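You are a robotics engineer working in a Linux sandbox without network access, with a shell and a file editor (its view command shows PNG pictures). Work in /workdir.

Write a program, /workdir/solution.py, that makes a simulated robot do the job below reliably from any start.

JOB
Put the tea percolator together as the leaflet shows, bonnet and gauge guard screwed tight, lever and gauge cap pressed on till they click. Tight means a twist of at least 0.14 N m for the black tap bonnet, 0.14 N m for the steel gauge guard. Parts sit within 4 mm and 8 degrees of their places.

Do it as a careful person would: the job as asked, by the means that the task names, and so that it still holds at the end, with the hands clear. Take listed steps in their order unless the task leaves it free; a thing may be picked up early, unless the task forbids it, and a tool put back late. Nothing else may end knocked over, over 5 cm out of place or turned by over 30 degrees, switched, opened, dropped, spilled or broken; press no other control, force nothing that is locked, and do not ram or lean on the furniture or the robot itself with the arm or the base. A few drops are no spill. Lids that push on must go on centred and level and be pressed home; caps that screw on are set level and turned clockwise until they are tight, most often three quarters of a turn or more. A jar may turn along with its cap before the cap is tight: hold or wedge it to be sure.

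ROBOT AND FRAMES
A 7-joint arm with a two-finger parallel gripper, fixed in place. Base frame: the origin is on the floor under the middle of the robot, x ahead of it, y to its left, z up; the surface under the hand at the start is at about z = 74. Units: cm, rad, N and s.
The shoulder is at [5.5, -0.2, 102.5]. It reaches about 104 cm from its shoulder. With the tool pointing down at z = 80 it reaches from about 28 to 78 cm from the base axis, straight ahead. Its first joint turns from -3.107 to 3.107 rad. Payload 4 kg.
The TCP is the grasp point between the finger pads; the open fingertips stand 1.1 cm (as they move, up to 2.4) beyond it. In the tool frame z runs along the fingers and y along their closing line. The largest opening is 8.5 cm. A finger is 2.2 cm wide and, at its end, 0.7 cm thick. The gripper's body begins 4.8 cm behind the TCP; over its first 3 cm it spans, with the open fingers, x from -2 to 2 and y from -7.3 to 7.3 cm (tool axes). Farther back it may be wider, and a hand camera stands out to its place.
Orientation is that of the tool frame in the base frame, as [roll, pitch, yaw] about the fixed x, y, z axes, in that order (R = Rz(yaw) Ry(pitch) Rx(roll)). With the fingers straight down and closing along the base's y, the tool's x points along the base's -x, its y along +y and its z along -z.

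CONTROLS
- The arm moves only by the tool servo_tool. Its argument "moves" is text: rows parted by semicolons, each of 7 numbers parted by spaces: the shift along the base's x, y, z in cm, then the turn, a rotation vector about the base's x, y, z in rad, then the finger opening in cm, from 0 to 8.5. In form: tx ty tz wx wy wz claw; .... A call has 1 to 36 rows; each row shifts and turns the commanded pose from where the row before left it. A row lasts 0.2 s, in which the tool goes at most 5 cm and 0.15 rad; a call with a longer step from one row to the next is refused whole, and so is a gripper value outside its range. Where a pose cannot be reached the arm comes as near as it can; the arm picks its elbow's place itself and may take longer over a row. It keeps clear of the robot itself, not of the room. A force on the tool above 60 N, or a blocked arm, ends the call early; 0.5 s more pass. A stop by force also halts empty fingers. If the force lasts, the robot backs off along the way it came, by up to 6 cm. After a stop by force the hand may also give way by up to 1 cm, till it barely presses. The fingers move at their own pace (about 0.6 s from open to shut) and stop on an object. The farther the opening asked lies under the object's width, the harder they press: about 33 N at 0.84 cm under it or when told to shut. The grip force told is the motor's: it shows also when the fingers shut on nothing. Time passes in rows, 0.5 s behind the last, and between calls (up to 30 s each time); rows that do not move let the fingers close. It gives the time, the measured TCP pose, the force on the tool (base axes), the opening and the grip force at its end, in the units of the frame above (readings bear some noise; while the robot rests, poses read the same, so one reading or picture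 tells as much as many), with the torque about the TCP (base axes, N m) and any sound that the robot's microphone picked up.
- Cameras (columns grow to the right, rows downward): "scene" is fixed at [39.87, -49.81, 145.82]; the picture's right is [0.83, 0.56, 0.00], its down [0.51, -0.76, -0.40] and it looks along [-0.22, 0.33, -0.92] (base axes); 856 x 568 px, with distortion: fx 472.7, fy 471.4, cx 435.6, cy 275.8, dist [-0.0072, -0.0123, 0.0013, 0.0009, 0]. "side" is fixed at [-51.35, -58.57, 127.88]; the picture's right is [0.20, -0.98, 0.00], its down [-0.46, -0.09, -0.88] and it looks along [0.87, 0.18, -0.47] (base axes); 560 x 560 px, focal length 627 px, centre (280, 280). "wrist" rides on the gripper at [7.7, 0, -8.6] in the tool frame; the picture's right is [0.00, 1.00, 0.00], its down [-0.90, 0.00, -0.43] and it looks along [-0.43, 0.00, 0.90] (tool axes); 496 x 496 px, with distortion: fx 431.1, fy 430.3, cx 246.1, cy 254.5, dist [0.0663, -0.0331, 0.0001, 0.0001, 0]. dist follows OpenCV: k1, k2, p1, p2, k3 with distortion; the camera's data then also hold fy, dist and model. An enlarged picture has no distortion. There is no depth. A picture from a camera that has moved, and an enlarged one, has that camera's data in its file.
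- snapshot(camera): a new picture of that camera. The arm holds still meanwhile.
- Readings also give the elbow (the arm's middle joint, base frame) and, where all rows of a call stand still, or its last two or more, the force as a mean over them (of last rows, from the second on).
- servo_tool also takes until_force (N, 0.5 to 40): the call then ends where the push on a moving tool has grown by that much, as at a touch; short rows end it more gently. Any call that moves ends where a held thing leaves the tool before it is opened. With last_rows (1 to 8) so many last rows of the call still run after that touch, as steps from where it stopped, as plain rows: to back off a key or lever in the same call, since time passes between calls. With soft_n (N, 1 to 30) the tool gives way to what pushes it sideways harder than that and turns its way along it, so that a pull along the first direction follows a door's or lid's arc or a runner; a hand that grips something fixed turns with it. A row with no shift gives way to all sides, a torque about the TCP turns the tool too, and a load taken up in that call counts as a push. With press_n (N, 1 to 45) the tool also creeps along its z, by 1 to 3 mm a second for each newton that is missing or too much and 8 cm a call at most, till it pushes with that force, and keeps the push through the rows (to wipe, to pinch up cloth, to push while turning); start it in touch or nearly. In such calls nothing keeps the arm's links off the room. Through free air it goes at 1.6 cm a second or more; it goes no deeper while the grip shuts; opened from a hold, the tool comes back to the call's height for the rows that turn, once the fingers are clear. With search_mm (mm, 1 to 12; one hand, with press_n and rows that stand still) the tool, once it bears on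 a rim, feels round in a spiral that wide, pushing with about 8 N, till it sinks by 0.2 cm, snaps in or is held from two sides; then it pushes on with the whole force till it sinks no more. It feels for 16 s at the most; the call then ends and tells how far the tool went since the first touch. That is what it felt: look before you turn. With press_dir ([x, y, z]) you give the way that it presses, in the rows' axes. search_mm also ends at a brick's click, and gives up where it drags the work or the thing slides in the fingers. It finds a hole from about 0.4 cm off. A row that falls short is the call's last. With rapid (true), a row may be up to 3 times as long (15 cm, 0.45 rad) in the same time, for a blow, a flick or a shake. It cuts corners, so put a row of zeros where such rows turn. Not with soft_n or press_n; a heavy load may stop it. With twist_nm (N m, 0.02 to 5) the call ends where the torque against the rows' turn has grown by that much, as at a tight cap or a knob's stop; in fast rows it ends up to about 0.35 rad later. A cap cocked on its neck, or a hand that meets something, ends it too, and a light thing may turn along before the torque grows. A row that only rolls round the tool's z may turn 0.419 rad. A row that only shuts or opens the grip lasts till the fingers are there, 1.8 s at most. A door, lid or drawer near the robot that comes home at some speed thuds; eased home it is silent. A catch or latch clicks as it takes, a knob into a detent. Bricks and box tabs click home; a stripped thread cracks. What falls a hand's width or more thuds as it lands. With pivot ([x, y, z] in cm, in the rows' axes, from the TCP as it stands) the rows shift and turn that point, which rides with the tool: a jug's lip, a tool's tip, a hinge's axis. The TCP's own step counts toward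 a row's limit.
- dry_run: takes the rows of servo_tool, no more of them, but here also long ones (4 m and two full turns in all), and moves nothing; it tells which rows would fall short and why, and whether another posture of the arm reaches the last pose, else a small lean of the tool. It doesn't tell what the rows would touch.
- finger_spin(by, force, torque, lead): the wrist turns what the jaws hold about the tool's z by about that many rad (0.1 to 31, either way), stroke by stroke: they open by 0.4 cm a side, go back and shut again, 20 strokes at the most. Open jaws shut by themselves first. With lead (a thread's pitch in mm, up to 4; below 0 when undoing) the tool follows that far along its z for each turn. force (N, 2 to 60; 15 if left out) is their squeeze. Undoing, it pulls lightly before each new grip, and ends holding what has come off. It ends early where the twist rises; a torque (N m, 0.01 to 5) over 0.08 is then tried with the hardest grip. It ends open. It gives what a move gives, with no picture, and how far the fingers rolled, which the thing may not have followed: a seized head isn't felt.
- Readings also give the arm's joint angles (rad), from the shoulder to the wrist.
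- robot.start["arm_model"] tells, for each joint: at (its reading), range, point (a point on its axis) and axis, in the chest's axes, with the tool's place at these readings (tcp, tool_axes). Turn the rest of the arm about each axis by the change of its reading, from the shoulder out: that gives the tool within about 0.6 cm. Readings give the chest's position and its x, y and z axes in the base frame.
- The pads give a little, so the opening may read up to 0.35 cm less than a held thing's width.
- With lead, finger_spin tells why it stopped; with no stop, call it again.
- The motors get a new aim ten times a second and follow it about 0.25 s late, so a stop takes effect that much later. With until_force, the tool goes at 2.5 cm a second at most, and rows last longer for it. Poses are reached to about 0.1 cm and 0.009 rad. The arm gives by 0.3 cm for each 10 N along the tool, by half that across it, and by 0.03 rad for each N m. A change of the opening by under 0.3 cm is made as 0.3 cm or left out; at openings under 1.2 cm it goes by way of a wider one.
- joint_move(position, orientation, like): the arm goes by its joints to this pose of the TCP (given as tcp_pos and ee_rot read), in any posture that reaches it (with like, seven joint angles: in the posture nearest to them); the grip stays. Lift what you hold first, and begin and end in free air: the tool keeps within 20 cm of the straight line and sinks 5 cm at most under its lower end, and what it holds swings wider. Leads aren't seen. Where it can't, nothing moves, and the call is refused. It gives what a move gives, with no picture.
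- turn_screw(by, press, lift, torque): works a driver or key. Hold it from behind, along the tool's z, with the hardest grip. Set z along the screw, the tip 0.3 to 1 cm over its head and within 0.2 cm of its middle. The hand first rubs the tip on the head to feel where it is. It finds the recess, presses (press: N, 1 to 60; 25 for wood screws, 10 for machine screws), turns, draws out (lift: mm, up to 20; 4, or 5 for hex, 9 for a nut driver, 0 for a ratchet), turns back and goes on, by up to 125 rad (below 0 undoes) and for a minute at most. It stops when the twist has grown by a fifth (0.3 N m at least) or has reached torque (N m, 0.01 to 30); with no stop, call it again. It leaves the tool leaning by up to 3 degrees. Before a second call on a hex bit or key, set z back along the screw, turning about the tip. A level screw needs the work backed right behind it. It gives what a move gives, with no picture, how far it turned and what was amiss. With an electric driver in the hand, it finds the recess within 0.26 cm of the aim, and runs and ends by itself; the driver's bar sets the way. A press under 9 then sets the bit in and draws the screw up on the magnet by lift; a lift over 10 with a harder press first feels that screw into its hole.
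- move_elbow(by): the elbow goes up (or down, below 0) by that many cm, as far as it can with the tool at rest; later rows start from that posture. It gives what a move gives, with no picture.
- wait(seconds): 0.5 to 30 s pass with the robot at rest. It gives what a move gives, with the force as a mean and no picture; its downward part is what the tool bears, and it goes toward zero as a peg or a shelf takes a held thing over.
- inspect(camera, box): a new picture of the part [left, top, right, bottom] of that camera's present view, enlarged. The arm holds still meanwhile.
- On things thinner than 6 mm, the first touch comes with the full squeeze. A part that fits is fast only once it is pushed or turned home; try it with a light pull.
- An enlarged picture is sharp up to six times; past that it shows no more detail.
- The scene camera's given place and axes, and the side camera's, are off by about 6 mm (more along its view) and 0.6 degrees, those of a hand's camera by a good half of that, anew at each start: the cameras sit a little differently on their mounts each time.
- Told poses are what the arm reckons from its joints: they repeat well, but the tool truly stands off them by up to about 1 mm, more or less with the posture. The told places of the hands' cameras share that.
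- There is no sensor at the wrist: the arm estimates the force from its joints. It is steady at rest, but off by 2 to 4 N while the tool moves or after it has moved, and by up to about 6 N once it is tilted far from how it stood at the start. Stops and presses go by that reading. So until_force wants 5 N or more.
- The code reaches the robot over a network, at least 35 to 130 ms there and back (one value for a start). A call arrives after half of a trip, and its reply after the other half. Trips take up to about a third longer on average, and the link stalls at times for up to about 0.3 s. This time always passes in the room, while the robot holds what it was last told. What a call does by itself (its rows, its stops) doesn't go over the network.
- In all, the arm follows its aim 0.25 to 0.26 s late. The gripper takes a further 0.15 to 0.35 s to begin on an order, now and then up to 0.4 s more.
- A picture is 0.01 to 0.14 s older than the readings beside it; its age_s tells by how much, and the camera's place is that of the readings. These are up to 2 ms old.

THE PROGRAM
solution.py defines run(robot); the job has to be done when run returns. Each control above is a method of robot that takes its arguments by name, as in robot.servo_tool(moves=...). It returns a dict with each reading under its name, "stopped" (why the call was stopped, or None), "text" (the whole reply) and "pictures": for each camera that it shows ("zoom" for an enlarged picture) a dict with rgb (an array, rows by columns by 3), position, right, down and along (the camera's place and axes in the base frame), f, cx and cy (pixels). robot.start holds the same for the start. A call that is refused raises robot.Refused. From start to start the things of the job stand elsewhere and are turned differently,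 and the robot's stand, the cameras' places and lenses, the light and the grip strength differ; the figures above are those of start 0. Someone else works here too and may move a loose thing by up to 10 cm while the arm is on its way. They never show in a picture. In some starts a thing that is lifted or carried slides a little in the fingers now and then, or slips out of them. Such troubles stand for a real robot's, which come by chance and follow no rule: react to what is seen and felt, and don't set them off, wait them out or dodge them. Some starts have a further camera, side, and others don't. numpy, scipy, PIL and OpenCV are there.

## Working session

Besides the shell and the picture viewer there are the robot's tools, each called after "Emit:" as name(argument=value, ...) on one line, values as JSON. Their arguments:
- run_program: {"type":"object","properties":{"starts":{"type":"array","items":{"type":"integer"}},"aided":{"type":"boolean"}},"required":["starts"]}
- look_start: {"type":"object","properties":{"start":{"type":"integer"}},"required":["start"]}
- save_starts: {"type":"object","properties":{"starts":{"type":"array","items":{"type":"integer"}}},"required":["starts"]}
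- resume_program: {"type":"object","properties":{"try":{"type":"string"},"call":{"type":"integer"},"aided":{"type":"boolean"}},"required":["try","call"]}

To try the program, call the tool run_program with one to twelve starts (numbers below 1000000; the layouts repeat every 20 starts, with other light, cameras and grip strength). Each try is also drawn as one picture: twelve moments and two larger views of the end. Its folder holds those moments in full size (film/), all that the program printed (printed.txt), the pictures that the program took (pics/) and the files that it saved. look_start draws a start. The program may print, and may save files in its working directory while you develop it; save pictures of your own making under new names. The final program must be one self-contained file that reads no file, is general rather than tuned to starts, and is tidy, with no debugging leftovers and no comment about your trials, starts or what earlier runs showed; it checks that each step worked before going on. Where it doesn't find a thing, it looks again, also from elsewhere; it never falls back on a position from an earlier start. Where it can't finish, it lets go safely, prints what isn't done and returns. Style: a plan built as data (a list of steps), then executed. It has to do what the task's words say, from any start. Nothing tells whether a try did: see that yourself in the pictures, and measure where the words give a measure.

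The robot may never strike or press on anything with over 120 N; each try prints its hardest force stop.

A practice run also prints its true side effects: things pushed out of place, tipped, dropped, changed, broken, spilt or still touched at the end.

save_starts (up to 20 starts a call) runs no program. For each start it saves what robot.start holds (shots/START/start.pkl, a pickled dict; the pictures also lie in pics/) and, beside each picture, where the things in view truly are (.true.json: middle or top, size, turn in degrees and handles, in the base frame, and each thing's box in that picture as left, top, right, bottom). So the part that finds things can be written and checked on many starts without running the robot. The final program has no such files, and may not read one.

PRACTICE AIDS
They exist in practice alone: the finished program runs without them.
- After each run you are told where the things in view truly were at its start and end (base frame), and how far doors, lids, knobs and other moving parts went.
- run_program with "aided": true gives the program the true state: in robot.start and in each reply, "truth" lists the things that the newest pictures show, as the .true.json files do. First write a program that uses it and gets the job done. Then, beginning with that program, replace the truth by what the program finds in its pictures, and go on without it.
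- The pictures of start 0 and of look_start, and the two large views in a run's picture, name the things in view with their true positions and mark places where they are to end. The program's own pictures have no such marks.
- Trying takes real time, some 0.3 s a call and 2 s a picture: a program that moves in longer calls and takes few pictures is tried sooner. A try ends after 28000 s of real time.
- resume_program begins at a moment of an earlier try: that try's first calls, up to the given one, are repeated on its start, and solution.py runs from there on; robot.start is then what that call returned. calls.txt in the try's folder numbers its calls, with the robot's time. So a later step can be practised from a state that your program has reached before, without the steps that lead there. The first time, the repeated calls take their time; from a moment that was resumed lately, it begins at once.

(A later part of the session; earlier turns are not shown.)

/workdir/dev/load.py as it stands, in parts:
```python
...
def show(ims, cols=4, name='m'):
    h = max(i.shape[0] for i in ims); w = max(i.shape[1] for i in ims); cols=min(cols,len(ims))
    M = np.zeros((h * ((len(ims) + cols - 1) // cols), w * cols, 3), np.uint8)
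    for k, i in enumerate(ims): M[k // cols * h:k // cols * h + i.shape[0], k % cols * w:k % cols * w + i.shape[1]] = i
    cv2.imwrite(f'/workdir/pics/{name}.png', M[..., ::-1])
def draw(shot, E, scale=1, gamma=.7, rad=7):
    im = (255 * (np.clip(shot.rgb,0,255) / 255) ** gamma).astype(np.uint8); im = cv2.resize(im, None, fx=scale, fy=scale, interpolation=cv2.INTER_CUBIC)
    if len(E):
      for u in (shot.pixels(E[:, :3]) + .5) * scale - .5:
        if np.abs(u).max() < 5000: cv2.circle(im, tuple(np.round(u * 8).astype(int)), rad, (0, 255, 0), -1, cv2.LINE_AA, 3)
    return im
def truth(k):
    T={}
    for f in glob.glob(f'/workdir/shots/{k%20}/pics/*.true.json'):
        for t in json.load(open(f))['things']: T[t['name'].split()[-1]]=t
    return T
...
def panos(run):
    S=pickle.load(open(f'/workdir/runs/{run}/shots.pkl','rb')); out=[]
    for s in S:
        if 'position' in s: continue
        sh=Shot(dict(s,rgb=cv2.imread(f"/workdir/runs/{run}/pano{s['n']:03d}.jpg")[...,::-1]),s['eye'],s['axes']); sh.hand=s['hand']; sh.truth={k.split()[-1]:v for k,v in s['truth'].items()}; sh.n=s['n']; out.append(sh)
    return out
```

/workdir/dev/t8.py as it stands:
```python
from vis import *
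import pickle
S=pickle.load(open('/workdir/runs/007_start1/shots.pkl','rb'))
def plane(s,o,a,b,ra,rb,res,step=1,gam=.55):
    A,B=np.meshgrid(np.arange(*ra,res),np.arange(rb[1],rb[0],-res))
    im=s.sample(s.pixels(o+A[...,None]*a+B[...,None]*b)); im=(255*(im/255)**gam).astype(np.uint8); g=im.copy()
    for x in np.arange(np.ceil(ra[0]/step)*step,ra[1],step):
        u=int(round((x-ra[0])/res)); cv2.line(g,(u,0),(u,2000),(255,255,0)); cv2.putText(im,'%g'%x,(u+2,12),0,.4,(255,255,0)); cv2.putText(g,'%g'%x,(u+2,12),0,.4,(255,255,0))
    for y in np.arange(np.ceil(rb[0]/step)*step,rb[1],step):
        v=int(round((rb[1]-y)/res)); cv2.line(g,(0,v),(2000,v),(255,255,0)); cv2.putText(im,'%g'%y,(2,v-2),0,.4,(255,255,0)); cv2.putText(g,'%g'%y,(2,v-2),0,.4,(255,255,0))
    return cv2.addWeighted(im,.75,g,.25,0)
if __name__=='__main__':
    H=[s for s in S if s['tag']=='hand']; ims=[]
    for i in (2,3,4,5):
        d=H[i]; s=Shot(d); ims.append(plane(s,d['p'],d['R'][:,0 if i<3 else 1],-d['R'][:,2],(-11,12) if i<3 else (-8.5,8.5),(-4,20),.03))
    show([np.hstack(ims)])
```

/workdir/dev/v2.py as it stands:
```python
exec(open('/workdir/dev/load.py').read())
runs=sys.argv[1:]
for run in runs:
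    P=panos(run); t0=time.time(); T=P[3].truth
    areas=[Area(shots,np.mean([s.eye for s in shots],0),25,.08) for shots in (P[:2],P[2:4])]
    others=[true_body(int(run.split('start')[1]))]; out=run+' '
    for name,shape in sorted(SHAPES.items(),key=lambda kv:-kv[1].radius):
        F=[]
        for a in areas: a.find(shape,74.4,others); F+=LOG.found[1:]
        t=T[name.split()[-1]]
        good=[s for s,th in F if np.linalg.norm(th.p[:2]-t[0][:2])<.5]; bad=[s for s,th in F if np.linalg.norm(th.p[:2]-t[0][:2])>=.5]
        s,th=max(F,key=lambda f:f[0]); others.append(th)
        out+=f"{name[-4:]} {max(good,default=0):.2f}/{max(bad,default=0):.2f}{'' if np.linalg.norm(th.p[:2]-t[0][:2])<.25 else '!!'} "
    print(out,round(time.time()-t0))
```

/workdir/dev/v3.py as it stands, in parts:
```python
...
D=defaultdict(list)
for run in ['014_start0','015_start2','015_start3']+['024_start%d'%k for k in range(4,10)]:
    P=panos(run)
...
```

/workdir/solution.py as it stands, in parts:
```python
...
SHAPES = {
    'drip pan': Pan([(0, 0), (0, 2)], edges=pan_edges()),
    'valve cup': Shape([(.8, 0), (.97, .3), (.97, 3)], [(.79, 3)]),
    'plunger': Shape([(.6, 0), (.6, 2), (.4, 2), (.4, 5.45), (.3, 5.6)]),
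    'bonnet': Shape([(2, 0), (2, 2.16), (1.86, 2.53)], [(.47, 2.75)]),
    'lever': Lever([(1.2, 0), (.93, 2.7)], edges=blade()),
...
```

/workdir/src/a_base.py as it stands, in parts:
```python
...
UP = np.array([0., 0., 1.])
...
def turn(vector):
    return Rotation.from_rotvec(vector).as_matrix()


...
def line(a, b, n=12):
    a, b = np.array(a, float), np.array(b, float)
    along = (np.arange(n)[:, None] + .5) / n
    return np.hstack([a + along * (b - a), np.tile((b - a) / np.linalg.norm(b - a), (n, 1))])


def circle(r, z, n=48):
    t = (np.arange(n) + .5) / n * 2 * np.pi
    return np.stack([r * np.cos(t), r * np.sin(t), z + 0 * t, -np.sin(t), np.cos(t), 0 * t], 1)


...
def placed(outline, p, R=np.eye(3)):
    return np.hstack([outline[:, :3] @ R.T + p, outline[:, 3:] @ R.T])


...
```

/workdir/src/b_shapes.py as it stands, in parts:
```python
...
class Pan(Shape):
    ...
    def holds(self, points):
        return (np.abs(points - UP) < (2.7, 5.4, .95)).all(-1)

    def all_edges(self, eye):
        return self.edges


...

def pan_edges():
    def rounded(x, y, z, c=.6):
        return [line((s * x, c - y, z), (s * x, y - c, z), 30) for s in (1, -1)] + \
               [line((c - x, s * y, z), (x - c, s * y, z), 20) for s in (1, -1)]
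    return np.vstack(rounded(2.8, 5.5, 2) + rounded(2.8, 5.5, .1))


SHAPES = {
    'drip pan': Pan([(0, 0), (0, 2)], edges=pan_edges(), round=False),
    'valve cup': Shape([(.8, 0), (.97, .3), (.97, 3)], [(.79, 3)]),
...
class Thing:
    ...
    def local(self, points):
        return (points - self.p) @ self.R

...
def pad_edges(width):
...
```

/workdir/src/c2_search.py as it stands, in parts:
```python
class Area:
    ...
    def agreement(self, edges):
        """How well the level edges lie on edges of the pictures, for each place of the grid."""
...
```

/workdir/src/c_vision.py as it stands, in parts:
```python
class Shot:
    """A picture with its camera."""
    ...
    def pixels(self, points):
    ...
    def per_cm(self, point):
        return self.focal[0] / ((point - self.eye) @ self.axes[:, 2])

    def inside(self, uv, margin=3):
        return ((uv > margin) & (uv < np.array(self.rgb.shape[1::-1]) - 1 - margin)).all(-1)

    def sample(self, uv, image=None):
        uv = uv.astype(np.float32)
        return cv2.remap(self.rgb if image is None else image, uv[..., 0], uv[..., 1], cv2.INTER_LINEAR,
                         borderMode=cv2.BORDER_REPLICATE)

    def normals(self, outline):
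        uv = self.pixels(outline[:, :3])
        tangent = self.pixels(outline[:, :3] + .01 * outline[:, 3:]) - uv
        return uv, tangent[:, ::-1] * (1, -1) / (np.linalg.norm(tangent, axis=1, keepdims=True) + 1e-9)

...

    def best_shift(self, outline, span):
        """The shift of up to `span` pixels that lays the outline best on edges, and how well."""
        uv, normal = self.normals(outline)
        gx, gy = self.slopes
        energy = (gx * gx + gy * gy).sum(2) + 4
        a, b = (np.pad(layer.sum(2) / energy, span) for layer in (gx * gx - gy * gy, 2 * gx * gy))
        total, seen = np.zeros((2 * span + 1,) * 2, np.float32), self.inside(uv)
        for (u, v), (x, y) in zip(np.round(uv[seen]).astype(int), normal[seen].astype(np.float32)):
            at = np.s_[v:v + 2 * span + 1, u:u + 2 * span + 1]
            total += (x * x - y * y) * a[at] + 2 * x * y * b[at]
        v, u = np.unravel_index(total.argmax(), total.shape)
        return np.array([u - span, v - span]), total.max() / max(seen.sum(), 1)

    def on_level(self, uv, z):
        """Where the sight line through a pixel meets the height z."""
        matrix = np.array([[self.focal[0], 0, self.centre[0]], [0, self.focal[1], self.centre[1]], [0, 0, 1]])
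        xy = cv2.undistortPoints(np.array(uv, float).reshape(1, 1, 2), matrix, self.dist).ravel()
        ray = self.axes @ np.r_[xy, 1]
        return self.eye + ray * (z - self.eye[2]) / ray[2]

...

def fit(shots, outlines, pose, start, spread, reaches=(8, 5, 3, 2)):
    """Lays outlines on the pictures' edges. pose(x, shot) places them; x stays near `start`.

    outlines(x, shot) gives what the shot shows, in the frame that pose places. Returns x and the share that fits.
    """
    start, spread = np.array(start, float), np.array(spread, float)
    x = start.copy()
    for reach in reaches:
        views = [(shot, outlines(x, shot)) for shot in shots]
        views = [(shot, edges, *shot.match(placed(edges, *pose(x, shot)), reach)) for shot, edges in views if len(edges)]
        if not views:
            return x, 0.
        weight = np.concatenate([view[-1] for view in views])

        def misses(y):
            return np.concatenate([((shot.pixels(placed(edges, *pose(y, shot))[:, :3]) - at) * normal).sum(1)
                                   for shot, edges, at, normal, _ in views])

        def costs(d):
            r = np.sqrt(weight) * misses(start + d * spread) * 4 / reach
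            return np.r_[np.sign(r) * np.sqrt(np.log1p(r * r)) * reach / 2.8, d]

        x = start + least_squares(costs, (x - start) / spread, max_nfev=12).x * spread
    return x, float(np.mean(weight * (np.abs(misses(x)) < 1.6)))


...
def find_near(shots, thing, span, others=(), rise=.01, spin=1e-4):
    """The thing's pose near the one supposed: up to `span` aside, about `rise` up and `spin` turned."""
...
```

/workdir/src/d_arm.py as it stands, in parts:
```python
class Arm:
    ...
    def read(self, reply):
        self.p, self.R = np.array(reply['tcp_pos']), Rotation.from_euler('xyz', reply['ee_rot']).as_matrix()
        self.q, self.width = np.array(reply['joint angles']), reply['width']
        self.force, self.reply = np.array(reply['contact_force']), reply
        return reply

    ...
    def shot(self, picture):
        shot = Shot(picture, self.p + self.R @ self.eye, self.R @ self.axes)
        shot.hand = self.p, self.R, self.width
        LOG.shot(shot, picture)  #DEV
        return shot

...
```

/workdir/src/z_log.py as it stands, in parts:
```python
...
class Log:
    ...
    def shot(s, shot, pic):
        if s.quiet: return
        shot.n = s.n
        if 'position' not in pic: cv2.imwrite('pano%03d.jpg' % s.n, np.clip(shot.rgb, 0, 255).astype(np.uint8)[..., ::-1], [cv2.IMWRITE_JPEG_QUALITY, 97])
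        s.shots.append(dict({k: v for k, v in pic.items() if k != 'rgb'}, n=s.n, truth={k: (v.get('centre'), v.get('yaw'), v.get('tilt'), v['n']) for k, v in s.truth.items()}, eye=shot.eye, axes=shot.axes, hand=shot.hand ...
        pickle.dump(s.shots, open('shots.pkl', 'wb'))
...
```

View /workdir/pics/m.png

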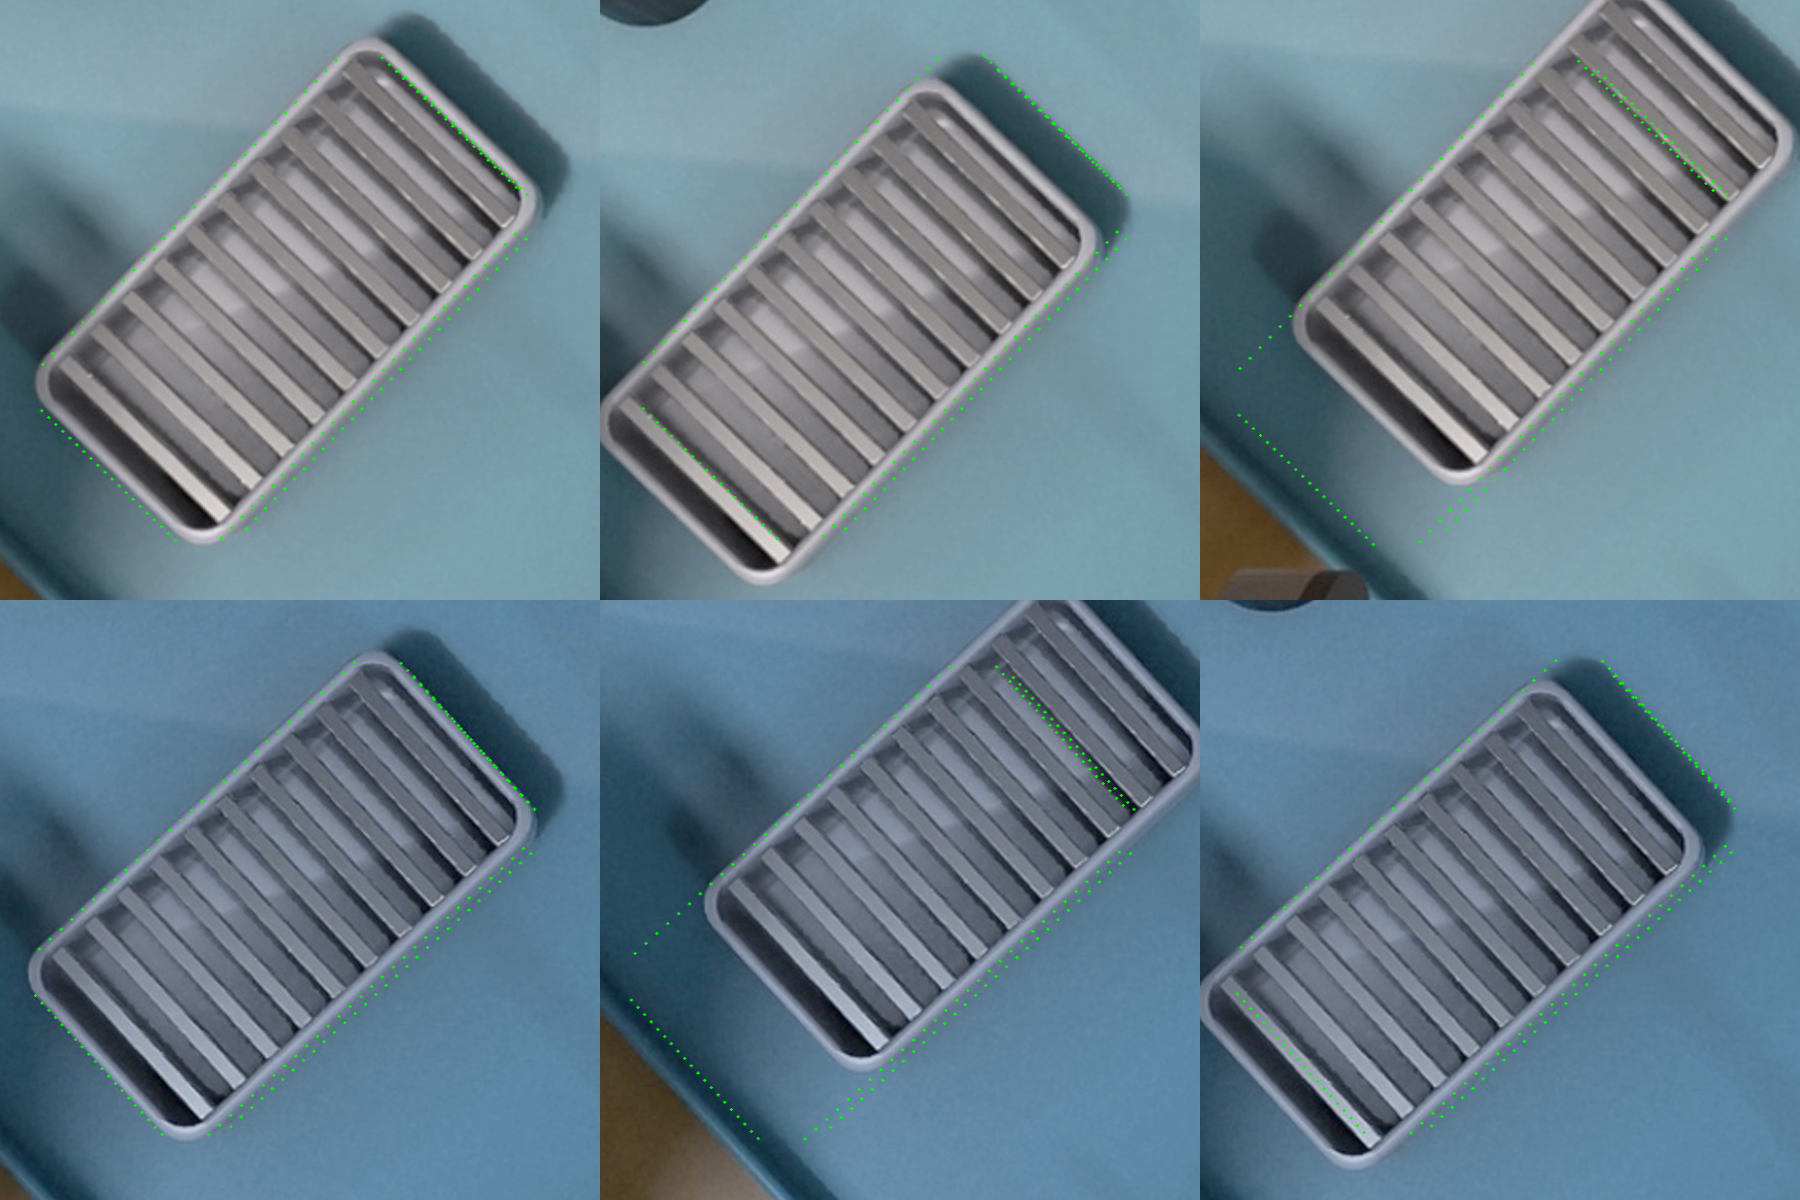

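```bash
cd /workdir; cat >> dev/load.py <<'E'
def zooms(run):
    S=pickle.load(open(f'/workdir/runs/{run}/shots.pkl','rb')); out={}
    for s in S:
        f=glob.glob(f"/workdir/runs/{run}/pics/{s['n']:03d}_*.png")
        if 'position' in s and f: out[s['n']]=(s,f[0])
    return out
def get(Z,n):
    s,f=Z[n]; sh=Shot(dict(s,rgb=cv2.imread(f)[...,::-1]),s['eye'],s['axes']); sh.hand=s['hand']; sh.truth={k.split()[-1]:v for k,v in s['truth'].items()}; sh.n=n; return sh
E
cat > dev/v5.py <<'E'
exec(open('/workdir/dev/load.py').read())
Z=zooms('024_start6'); print(len(Z), list(Z)[:60])
sh=get(Z,40); t=sh.truth['pan']
th,share=find_near([sh],Thing(SHAPES['drip pan'],np.r_[t[0][:2],74.4],turn(np.radians(t[1]+90)*UP)),.2,spin=.03)
y,x=np.mgrid[-6.5:6.5:.0125,-4:4:.0125]
ims=[]
for z in (2.,):
    P=np.stack([x,y,z+0*x],-1)@th.R.T+th.p
    im=(255*(sh.sample(sh.pixels(P))/255)**.7).astype(np.uint8).copy()
    for v in np.arange(-6,6.1,.5): cv2.line(im,(0,int((v+6.5)*80)),(15+15*(v%1==0),int((v+6.5)*80)),(255,255,0))
    for v in np.arange(-3.5,3.6,.5): cv2.line(im,(int((v+4)*80),0),(int((v+4)*80),15),(255,255,0))
    ims.append(im)
print(th.local(sh.eye))
show(ims,1)
E
python3 dev/v5.py
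```

```text
31 [2, 3, 5, 6, 12, 13, 14, 18, 19, 21, 23, 24, 27, 29, 32, 36, 87, 102, 104, 172, 203, 210, 318, 320, 327, 341, 343, 364, 369, 386, 390]Traceback (most recent call last):
  File "/workdir/dev/v5.py", line 3, in <module>
    sh=get(Z,40); t=sh.truth['pan']
  File "<string>", line 36, in get
KeyError: 40
```

View /workdir/pics/m.png

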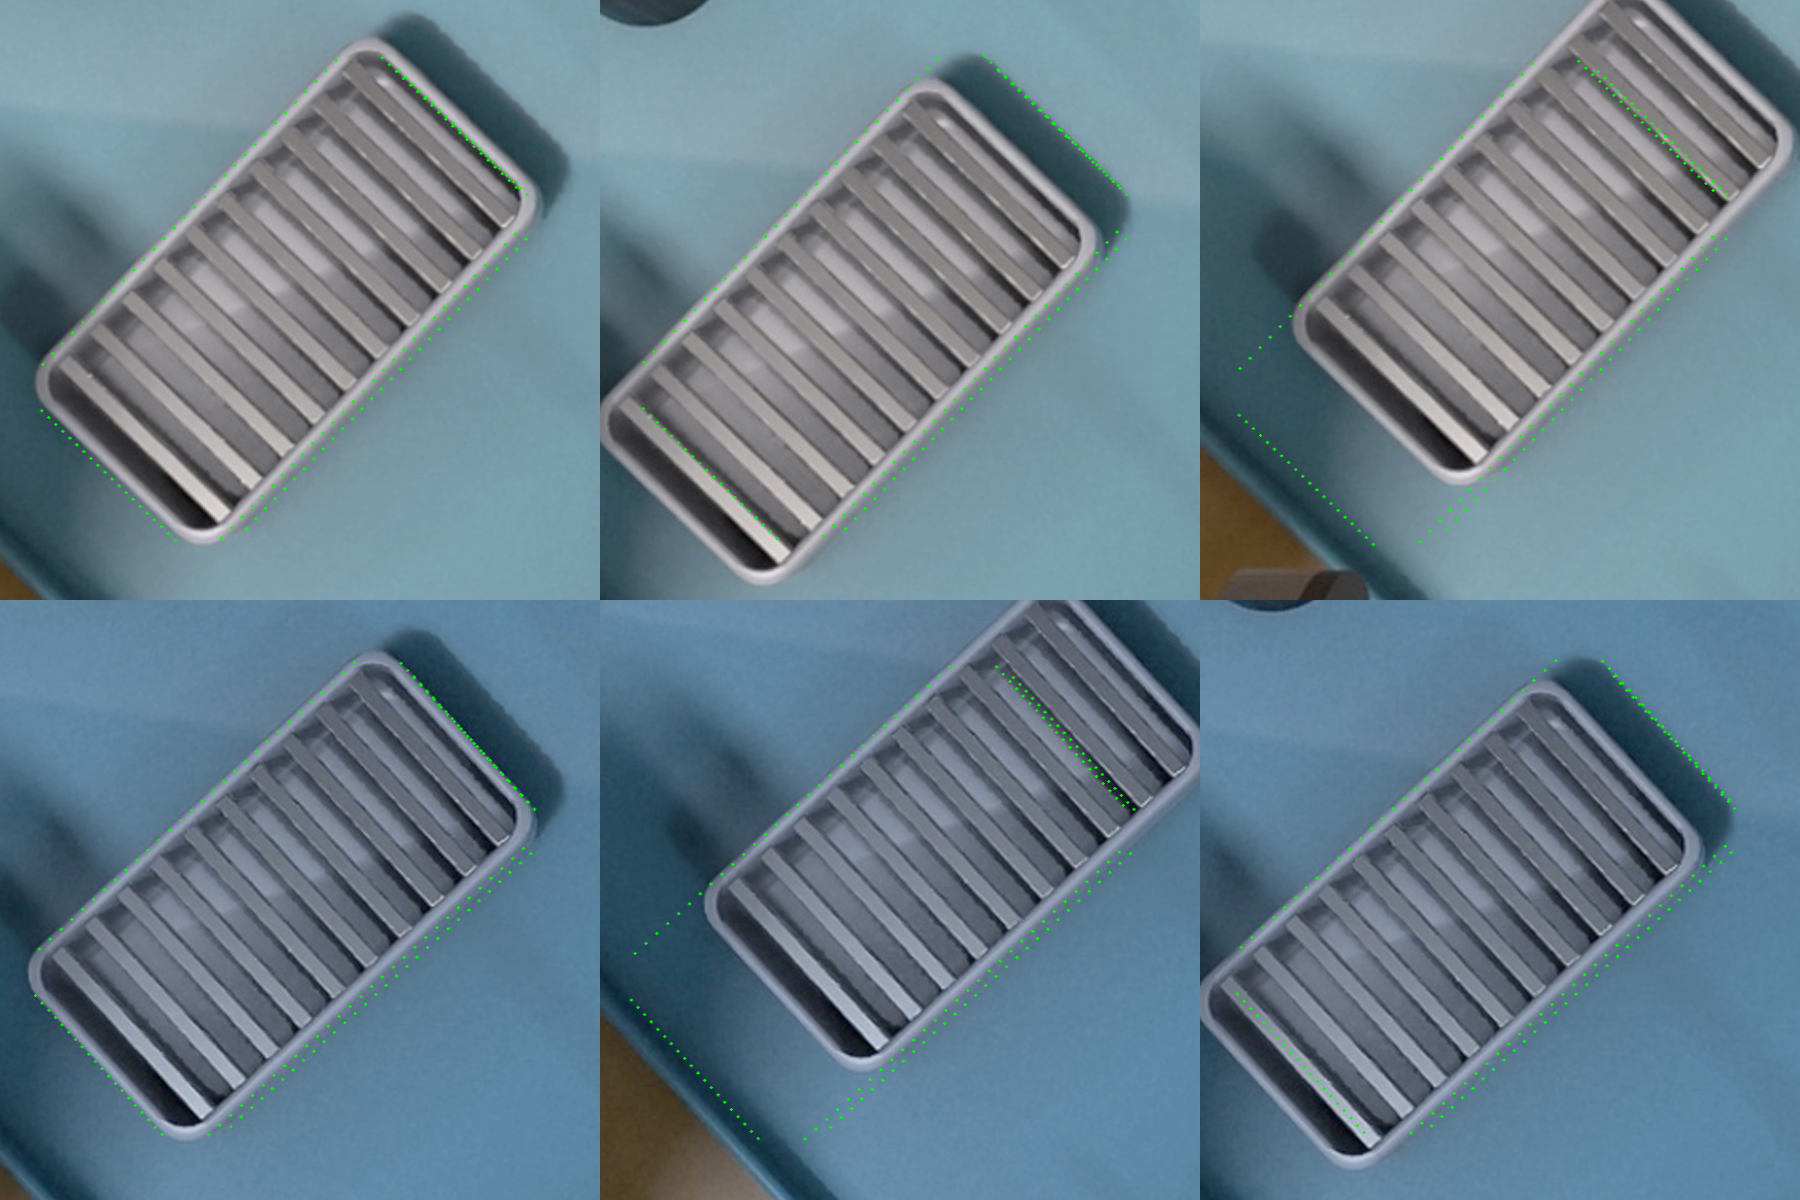

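```bash
cd /workdir; cat > dev/v5.py <<'E'
exec(open('/workdir/dev/load.py').read())
ims=[]
for run in ('024_start6','024_start9'):
  P=panos(run)[2:4]; t=P[1].truth['pan']
  th,share=find_near(P,Thing(SHAPES['drip pan'],np.r_[t[0][:2],74.4],turn(np.radians(t[1]+90)*UP)),.2,spin=.03)
  y,x=np.mgrid[-6.2:6.2:1/60,-3.4:3.4:1/60]
  for sh in P[:1]:
    Q=np.stack([x,y,2+0*x],-1)@th.R.T+th.p
    im=(255*(sh.sample(sh.pixels(Q))/255)**.7).astype(np.uint8).copy()
    def rr(hx,hy,r):
        pts=[]
        for k,(sx,sy) in enumerate(((1,1),(-1,1),(-1,-1),(1,-1))):
            for a in np.linspace(0,np.pi/2,6)+k*np.pi/2: pts.append((sx*(hx-r)+r*np.cos(a),sy*(hy-r)+r*np.sin(a)))
        return pts
    for p in rr(2.8,5.5,.7)+rr(2.55,5.25,.45)+[(0,5.5),(0,5.25),(0,-5.5),(0,-5.25),(2.55,0),(-2.55,0)]: cv2.circle(im,(int((p[0]+3.4)*60),int((p[1]+6.2)*60)),1,(0,255,0),-1)
    ims.append(im); print(th.local(sh.eye))
show(ims,2)
E
python3 dev/v5.py
```

```text
[-7.143 -5.484 40.453]
[-7.319 -4.736 40.753]
```

View /workdir/pics/m.png

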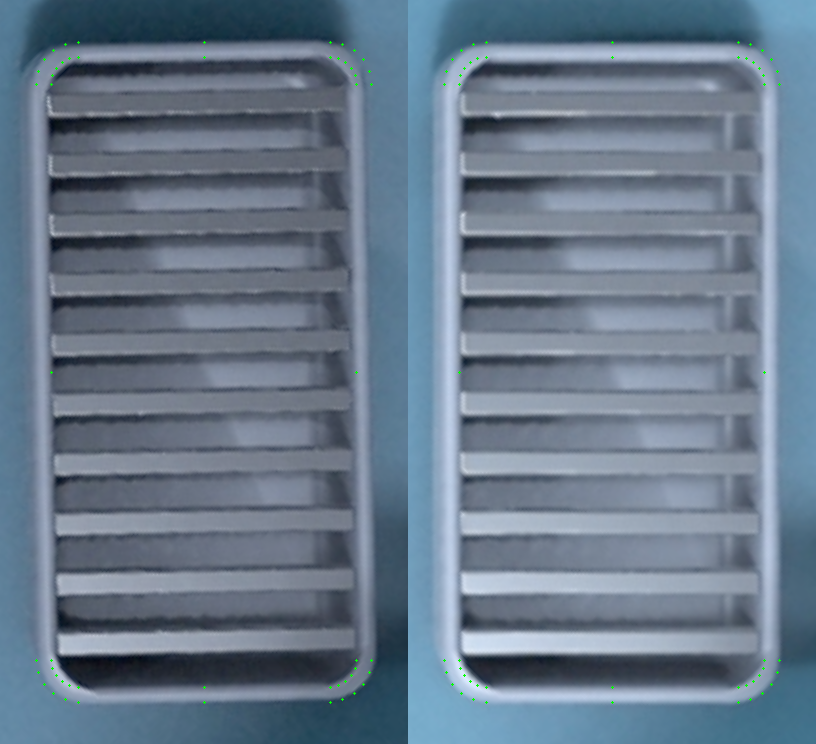

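```bash
cd /workdir; python3 - <<'E'
s=open('src/b_shapes.py').read()
a=s.index('def pan_edges():'); b=s.index('SHAPES = {')
s=s[:a]+'''def pan_rim(x, y, r):
    corner = placed(circle(r, 2, 28)[:7], (x - r, y - r, 0))
    quarter = np.vstack([corner, line((x, 0, 2), (x, y - r, 2), 7), line((0, y, 2), (x - r, y, 2), 6)])
    return np.vstack([quarter * (a, b, 1, a, b, 1) for a in (1, -1) for b in (1, -1)])


'''+s[b:]
s=s.replace("edges=pan_edges(), round=False)","edges=np.vstack([pan_rim(2.79, 5.49, .8), pan_rim(2.52, 5.22, .55)]), round=False)")
s=s.replace("""        return (np.abs(points - UP) < (2.7, 5.4, .95)).all(-1)

    def all_edges(self, eye):
        return self.edges
""","""        return (np.abs(points - UP) < (2.7, 5.4, .95)).all(-1)

    def outline(self, eye):
        return self.edges
""")
open('src/b_shapes.py','w').write(s)
s=open('src/z_log.py').read()
s=s.replace("if 'position' not in pic: cv2.imwrite('pano%03d.jpg' % s.n,","cv2.imwrite(('pano%03d.jpg' if 'position' not in pic else 'z%03d.jpg') % s.n,").replace("[cv2.IMWRITE_JPEG_QUALITY, 97]","[cv2.IMWRITE_JPEG_QUALITY, 95]")
open('src/z_log.py','w').write(s)
s=open('dev/load.py').read()
s=s.replace('''f=glob.glob(f"/workdir/runs/{run}/pics/{s['n']:03d}_*.png")''','''f=glob.glob(f"/workdir/runs/{run}/z{s['n']:03d}.jpg")+glob.glob(f"/workdir/runs/{run}/pics/{s['n']:03d}_*.png")''')
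open('dev/load.py','w').write(s)
E
sed -i 's/out+=f"{name\[-4:\]}/if name=="drip pan": out+=str(((th.p-t[0])@th.R)[:2].round(2))\n        out+=f"{name[-4:]}/' dev/v2.py
(python3 dev/v2.py 014_start0 015_start2 015_start3 024_start4 024_start5 &  python3 dev/v2.py 024_start6 024_start7 024_start8 024_start9; wait) | cut -c1-80; df -h /workdir | tail -1; du -sh runs/024_start6; grep -h calib runs/0*/log.txt | cut -c1-150
```

```text
024_start6 lid 0.94/0.35 [-0.07  0.08] pan 0.94/0.59 over 0.79/0.37 sket 0.82/0.
024_start7 lid 0.89/0.36 [0.   0.07] pan 0.96/0.59 over 0.82/0.40 sket 0.81/0.28
024_start8 lid 0.51/0.31 [-0.13 -0.12] pan 0.77/0.58 over 0.49/0.34!! sket 0.52/
024_start9 lid 0.88/0.33 [-0.    0.13] pan 0.95/0.59 over 0.58/0.43 sket 0.69/0.
014_start0 lid 0.93/0.33 [ 0.15 -0.05] pan 0.92/0.63 over 0.79/0.40 sket 0.73/0.
015_start2 lid 0.88/0.33 [-0.09  0.11] pan 0.96/0.60 over 0.61/0.39 sket 0.79/0.
015_start3 lid 0.92/0.33 [-0.02 -0.03] pan 0.93/0.64 over 0.72/0.41 sket 0.56/0.
024_start4 lid 0.79/0.40 [-0.   -0.08] pan 0.75/0.58 over 0.59/0.40 sket 0.75/0.
024_start5 lid 0.89/0.31 [ 0.03 -0.02] pan 0.95/0.63 over 0.76/0.38 sket 0.67/0.
/dev/vda        252G  2.4G   79G   3% /
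44M	runs/024_start6
calib [ 0.088  0.149 -0.197  0.006 -0.005  0.004] 0.402 1.778
calib [ 0.501  0.057 -0.679  0.006  0.003  0.001] 0.331 1.697
calib [ 0.268 -0.027  0.384  0.002 -0.     0.   ] 0.471 1.664
calib [ 0.227  0.12  -0.659 -0.006  0.001 -0.003] 0.367 1.545
calib [-0.163 -0.431  0.042 -0.001 -0.004  0.005] 0.349 0.736
calib [ 0.321 -0.078  0.189  0.006  0.005 -0.002] 0.457 1.613
calib [-0.164 -0.43   0.041 -0.001 -0.005  0.005] 0.35 0.736
calib [ 0.321 -0.078  0.189  0.006  0.005 -0.002] 0.457 1.614
calib [-0.239  0.067 -0.346  0.001  0.001  0.01 ] 0.356 1.56
calib [ 0.024 -0.114 -0.631  0.003 -0.006  0.007] 0.334 1.574
calib [ 0.329  0.273 -0.575  0.01  -0.02   0.015] 0.241 0.897
calib [-0.267 -0.34   0.287  0.    -0.012  0.   ] 0.441 1.379
```

```bash
cd /workdir; python3 - <<'E'
import cv2,numpy as np,glob
ims=[cv2.imread(glob.glob(f'runs/024_start{k}/o*calib.jpg')[0]) for k in (4,8)]
cv2.imwrite('pics/m.png',np.vstack(ims))
E
grep -h "^bias" runs/024_start[48]/log.txt | cut -c1-200; sed -n 1,60p dev/t9.py | head -40
```

```text
bias 17.75 [-0.072  0.008 -0.   ] mean [ 26.491 -35.218  86.206] true [34.4, -42.7, 85.2] -133.0
bias 11.65 [-0.017 -0.006  0.   ] mean [ 30.855 -39.446  85.856] true [34.4, -42.7, 85.2] -133.0
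bias 0.0 [ 0.015 -0.024  0.007] mean [ 38.74  -47.11   82.906] true [33.6, -42.5, 85.2] -132.0
bias 17.75 [ 0.082  0.232 -0.   ] mean [ 19.492 -27.908  86.199] true [27.2, -35.7, 85.2] -135.0
bias 11.65 [-0.039  0.019 -0.   ] mean [ 23.85  -32.139  85.849] true [27.2, -35.6, 85.2] -136.0
bias 0.0 [-0.09  -0.062 -0.042] mean [ 31.933 -40.534  82.899] true [27.2, -35.6, 85.2] -136.0
from t8 import *
pos=dict(cup=[54.5,-9],bonnet=[54,-16.5],lever=[54.25,-23],seal=[54.2,-29.3],cap=[37.5,-29.2],stem=[29.8,-27],guard=[37.5,-22.5],tube=[29.5,-16],plunger=[29.5,-10],pan=[44,-13.5],lid=[35,37],basket=[52.5,44],cover=[52.5,30])
H=dict(cup=3,bonnet=2.8,lever=6.2,seal=1.6,cap=3.1,stem=12.8,guard=9,tube=8.6,plunger=5.6,lid=4.9,basket=4,cover=2.6,pan=2)
W=dict(cup=1.9,bonnet=4,lever=2.5,seal=1.2,cap=2.8,stem=4.8,guard=3,tube=1.2,plunger=1.2,lid=15.6,basket=9.1,cover=9.4,pan=11)
ims=[]
for d in S:
    n=d['tag']
    if n in pos:
        s=Shot(d); o=np.array([*pos[n],74.4]); v=s.eye-o; a=np.cross([0,0,1],v); a/=np.linalg.norm(a); el=np.degrees(np.arctan2(v[2],np.hypot(*v[:2])))
        if el>75: 
            k=max(W[n]/2+1,1); im=plane(s,o+[0,0,H[n]/2],np.array([1.,0,0]),np.array([0,1.,0]),(-k,k),(-k,k),2*k/480,1,.8)
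        else:
            k=max(H[n]/2+W[n]*.6,W[n]/2+.5)+.2; im=plane(s,o,a,np.array([0,0,1.]),(-k,k),(H[n]/2-k,H[n]/2+k),2*k/480,.5 if k<4.5 else 1,.8)
        cv2.putText(im,'%s el %d'%(n,el),(330,470),0,.5,(255,255,255)); ims.append(im)
show(ims[:10],5); show(ims[10:],4,'m1')
```

View /workdir/pics/m.png

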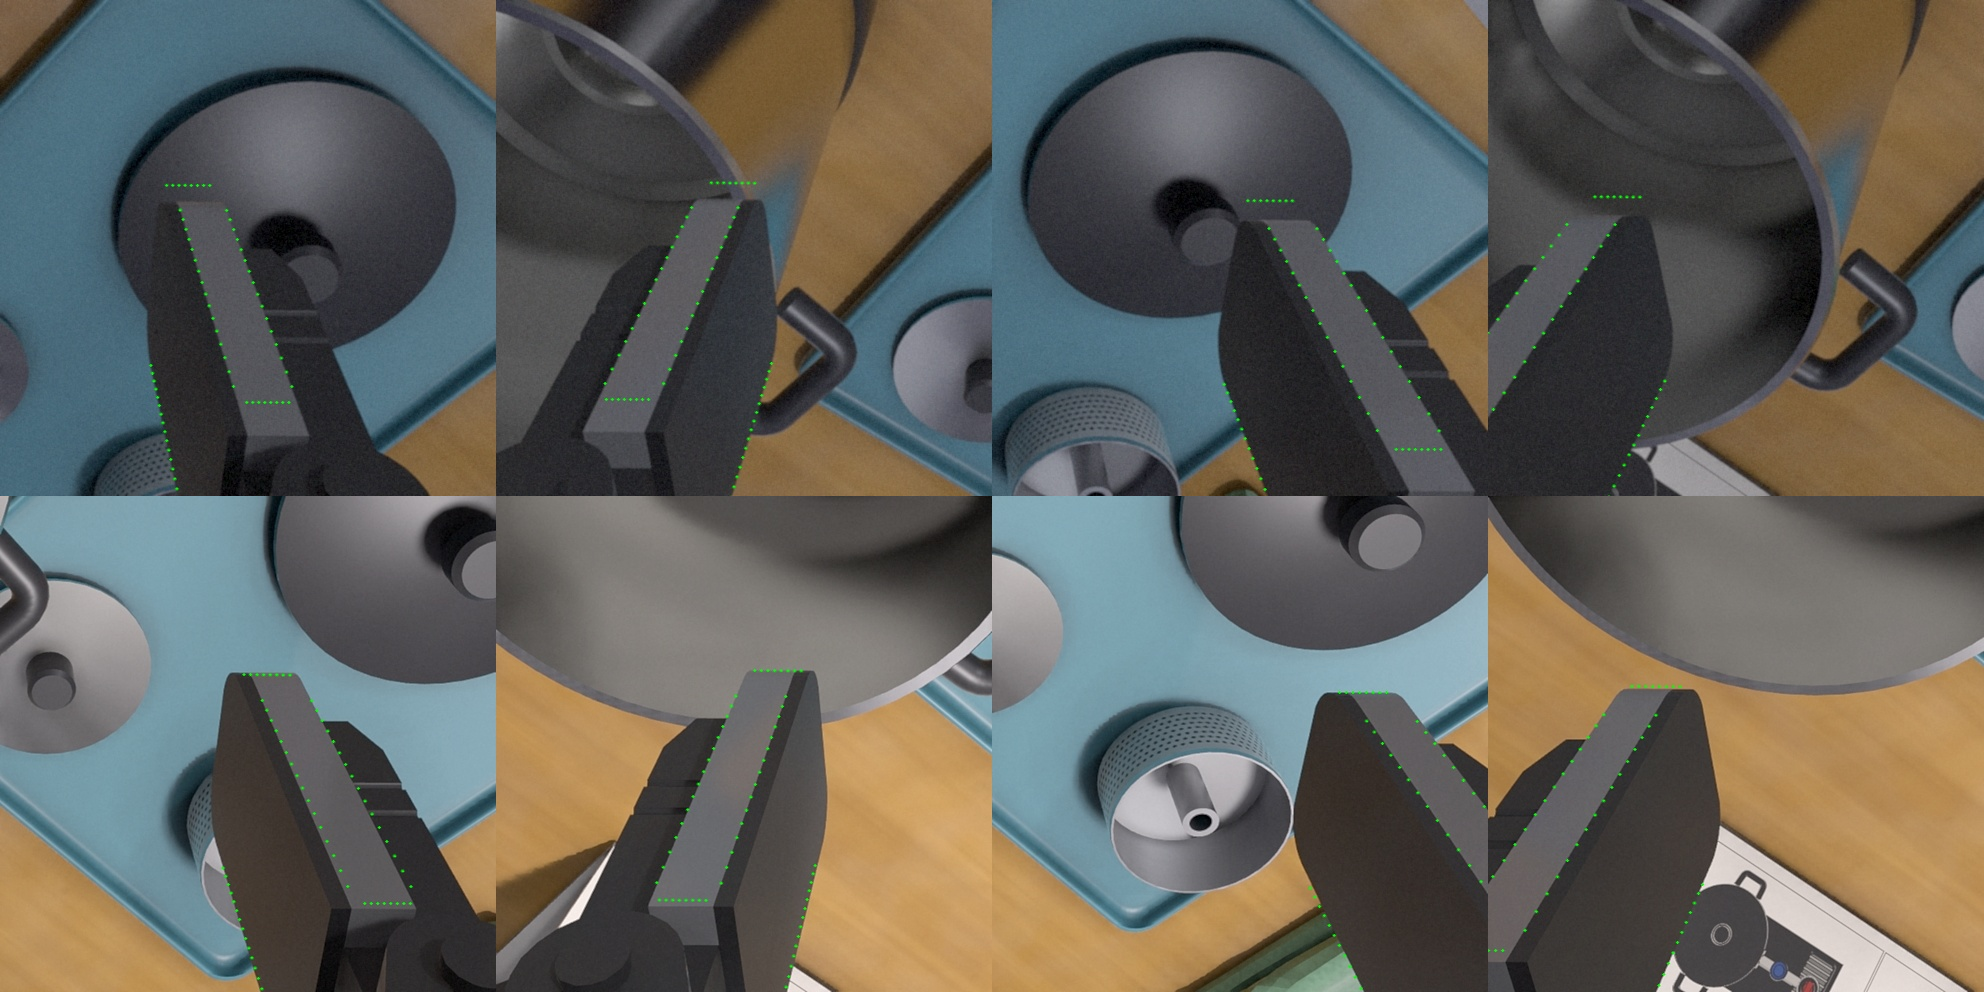

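```bash
cd /workdir; cat > dev/v6.py <<'E'
exec(open('/workdir/dev/load.py').read())
def pose(x, shot):
    p, R, _ = shot.hand
    return p + R @ x[:3], R @ turn(x[3:])
def edges(_, shot): return pad_edges(shot.hand[2])
ims=[]
for run in ['024_start4','024_start8','024_start6','024_start9']:
    Z=zooms(run); shots=[get(Z,n) for n in (2,3,5,6)]
    print(run,[s.hand[2] for s in shots],[round(s.per_cm(s.hand[0]),1) for s in shots])
    eye=np.array([7.69,0,-8.72]); axes=shots[0].hand[1].T@shots[0].axes
    res=[]
    for depth in np.arange(-2.1,2.11,.15):
        x=np.r_[-depth*eye/np.linalg.norm(eye),0,0,0]
        r=[s.best_shift(placed(edges(x,s),*pose(x,s)),90) for s in shots]
        print(round(depth,2),[(a.tolist(),round(float(g),2)) for a,g in r]) if run in('024_start4','024_start8') and abs(round(depth/.3)*.3-depth)<.01 else 0
E
python3 dev/v6.py
```

```text
024_start4 [5.04, 5.04, 8.53, 8.53] [np.float64(97.8), np.float64(97.8), np.float64(93.8), np.float64(93.8)]
-2.1 [([-28, -65], 0.38), ([-44, 63], 0.39), ([-33, -86], 0.54), ([49, 53], 0.5)]
-1.8 [([-22, -68], 0.37), ([4, 55], 0.44), ([-17, -74], 0.5), ([33, 50], 0.5)]
-1.5 [([-16, -76], 0.35), ([-9, 52], 0.46), ([-2, -72], 0.41), ([16, 46], 0.57)]
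-1.2 [([-11, -79], 0.35), ([-16, 49], 0.55), ([-66, 47], 0.37), ([2, 43], 0.62)]
-0.9 [([7, 90], 0.4), ([-23, 39], 0.65), ([-60, 40], 0.37), ([-11, 36], 0.61)]
-0.6 [([14, 86], 0.47), ([-34, 38], 0.8), ([-19, 24], 0.35), ([-30, 36], 0.58)]
-0.3 [([11, 51], 0.49), ([-40, 32], 0.67), ([-51, 33], 0.37), ([-38, 28], 0.72)]
-0.0 [([29, 74], 0.5), ([-33, -5], 0.56), ([-35, 33], 0.5), ([-34, 0], 0.52)]
0.3 [([-34, 25], 0.56), ([-35, -21], 0.49), ([-27, 28], 0.58), ([-35, -19], 0.44)]
0.6 [([-28, 21], 0.61), ([42, -70], 0.44), ([-30, -1], 0.62), ([-32, -47], 0.36)]
0.9 [([-31, -15], 0.6), ([-14, 10], 0.4), ([-27, -18], 0.62), ([-43, 28], 0.33)]
1.2 [([-33, -39], 0.56), ([-17, -8], 0.37), ([-18, -24], 0.55), ([-48, 16], 0.38)]
1.5 [([-31, -56], 0.5), ([-32, 8], 0.38), ([-9, -31], 0.45), ([-57, 13], 0.29)]
1.8 [([-32, -79], 0.48), ([-37, 6], 0.36), ([7, 16], 0.5), ([-69, 12], 0.27)]
2.1 [([-23, -77], 0.42), ([-38, -6], 0.35), ([5, -8], 0.42), ([-89, 10], 0.26)]
024_start8 [5.06, 5.06, 8.51, 8.51] [np.float64(98.3), np.float64(98.3), np.float64(93.4), np.float64(93.3)]
-2.1 [([-16, 41], 0.32), ([-1, 84], 0.41), ([-40, -10], 0.49), ([90, 33], 0.45)]
-1.8 [([18, 90], 0.35), ([-12, 78], 0.43), ([-6, 33], 0.46), ([84, 26], 0.54)]
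-1.5 [([1, 27], 0.56), ([-21, 75], 0.47), ([-11, 26], 0.51), ([68, 24], 0.54)]
-1.2 [([13, 25], 0.78), ([-31, 68], 0.56), ([4, 23], 0.59), ([54, 17], 0.54)]
-0.9 [([20, 17], 0.9), ([-38, 63], 0.57), ([18, 17], 0.79), ([38, 14], 0.57)]
-0.6 [([19, -9], 0.6), ([25, 17], 0.62), ([30, 14], 0.61), ([24, 11], 0.7)]
-0.3 [([15, -41], 0.48), ([21, 5], 0.73), ([18, -30], 0.6), ([11, 8], 0.86)]
-0.0 [([18, -51], 0.39), ([14, 2], 0.72), ([25, -36], 0.44), ([15, -23], 0.75)]
0.3 [([44, 23], 0.41), ([17, -31], 0.7), ([53, 8], 0.38), ([17, -50], 0.52)]
0.6 [([40, -3], 0.38), ([15, -47], 0.64), ([59, 2], 0.33), ([-9, 0], 0.46)]
0.9 [([15, -6], 0.38), ([18, -78], 0.53), ([48, -43], 0.3), ([-18, -2], 0.48)]
1.2 [([19, -14], 0.38), ([15, -90], 0.44), ([55, -44], 0.28), ([-23, -8], 0.37)]
1.5 [([17, -39], 0.36), ([-12, 24], 0.52), ([61, -48], 0.29), ([-61, -7], 0.33)]
1.8 [([32, -19], 0.33), ([-5, -21], 0.57), ([87, -5], 0.27), ([-37, -10], 0.35)]
2.1 [([-31, 78], 0.33), ([-9, -25], 0.59), ([71, -53], 0.27), ([-70, 55], 0.35)]
024_start6 [5.05, 5.05, 8.53, 8.53] [np.float64(97.8), np.float64(98.3), np.float64(93.4), np.float64(93.4)]
024_start9 [5.03, 5.03, 8.51, 8.51] [np.float64(98.3), np.float64(98.3), np.float64(93.4), np.float64(93.3)]
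```

```bash
cd /workdir; python3 - <<'E'
s=open('src/c_vision.py').read()
a=s.index('    def best_shift('); b=s.index('    def on_level(')
old=s[a:b]
new='''    def agreement(self, outline, offsets, step):
        """How well the outline lies on edges when it is shifted by each of the offsets, which are `step` cm apart."""
        gx, gy = self.slopes
        doubled = np.dstack([(gx * gx - gy * gy).sum(2), 2 * (gx * gy).sum(2)])
        blur = .4 * step * self.per_cm(outline[:, :3].mean(0))
        doubled = cv2.GaussianBlur(doubled, (0, 0), blur)
        doubled /= np.linalg.norm(doubled, axis=2, keepdims=True) + 4 / (1 + blur)
        x, y = self.normals(outline)[1].T
        scores = []
        for part in np.array_split(offsets, len(offsets) // 2000 + 1):
            uv = self.pixels(outline[:, :3] + part[:, None])
            scores.append((self.sample(uv, doubled) * self.inside(uv)[..., None] * np.c_[x * x - y * y, 2 * x * y]).sum(2))
        return np.vstack(scores).mean(1)

'''
s=s[:b]+new+s[b:]
s=s.replace('''def fit(shots''','''def lattice(axes, spans, steps):
    """A grid of offsets along the axes."""
    ticks = [np.arange(-round(span / step), round(span / step) + 1) * step for span, step in zip(spans, steps)]
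    return np.stack(np.meshgrid(*ticks), -1).reshape(-1, len(ticks)) @ np.array(axes)


def fit(shots''')
open('src/c_vision.py','w').write(s)
E
cat > dev/v6.py <<'E'
exec(open('/workdir/dev/load.py').read())
def pose(x, shot):
    p, R, _ = shot.hand
    return p + R @ x[:3], R @ turn(x[3:])
def edges(_, shot): return pad_edges(shot.hand[2])
ims=[]
for run in ['014_start0','015_start2','015_start3']+['024_start%d'%k for k in range(4,10)]:
    Z=zooms(run)
    if not all(n in Z for n in (2,3,5,6)): print(run,list(Z)[:8]); continue
    shots=[get(Z,n) for n in (2,3,5,6)]; t0=time.time()
    eye=np.array([7.69,0,-8.72]); axes=shots[0].hand[1].T@shots[0].axes
    sight=eye/np.linalg.norm(eye)
    offsets=lattice([sight,(0,1,0),np.cross(sight,(0,1,0))],(1.3,.9,.9),(.13,.06,.06))
    sc=sum(s.agreement(placed(edges(0,s),*s.hand[:2]),offsets@s.hand[1].T,.06) for s in shots)/4
    x0=np.r_[offsets[sc.argmax()],0,0,0]
    x,share=fit(shots,edges,pose,x0,(.3,.3,.3,.006,.006,.006),(6,4,3,2))
    far=np.linalg.norm(offsets-x0[:3],axis=1)>.35
    print(run,x0[:3],round(sc.max(),2),round(sc[far].max(),2),x,round(share,2),round(time.time()-t0,1))
    if run[-1] in '48': ims+=[draw(s,placed(edges(x,s),*pose(x,s))) for s in shots]
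show(ims,4)
E
python3 dev/v6.py
```

```text
014_start0 [ 0.471  0.06  -0.625] 0.39 0.34 [ 0.501  0.057 -0.679  0.006  0.004  0.001] 0.32 1.1
015_start2 [ 0.274 -0.06   0.415] 0.46 0.36 [ 0.268 -0.027  0.384  0.002 -0.     0.   ] 0.47 1.0
015_start3 [ 0.25   0.12  -0.646] 0.39 0.33 [ 0.227  0.12  -0.66  -0.006  0.    -0.002] 0.37 1.0
024_start4 [-0.139 -0.42  -0.296] 0.37 0.3 [-0.164 -0.431 -0.297 -0.001 -0.005  0.005] 0.36 1.0
024_start5 [ 0.27  -0.06   0.238] 0.46 0.38 [ 0.321 -0.079  0.189  0.005  0.005 -0.003] 0.45 1.0
024_start6 [-0.229  0.06  -0.375] 0.39 0.36 [-0.237  0.063 -0.349 -0.001  0.     0.008] 0.36 1.1
024_start7 [-0.012 -0.12  -0.531] 0.39 0.32 [ 0.024 -0.123 -0.635 -0.    -0.008  0.004] 0.35 1.1
024_start8 [ 0.34   0.24  -0.567] 0.39 0.33 [ 0.331  0.245 -0.593  0.002 -0.003  0.007] 0.25 1.0
024_start9 [-0.258 -0.36   0.293] 0.45 0.34 [-0.265 -0.339  0.287 -0.    -0.011  0.   ] 0.45 1.0
```

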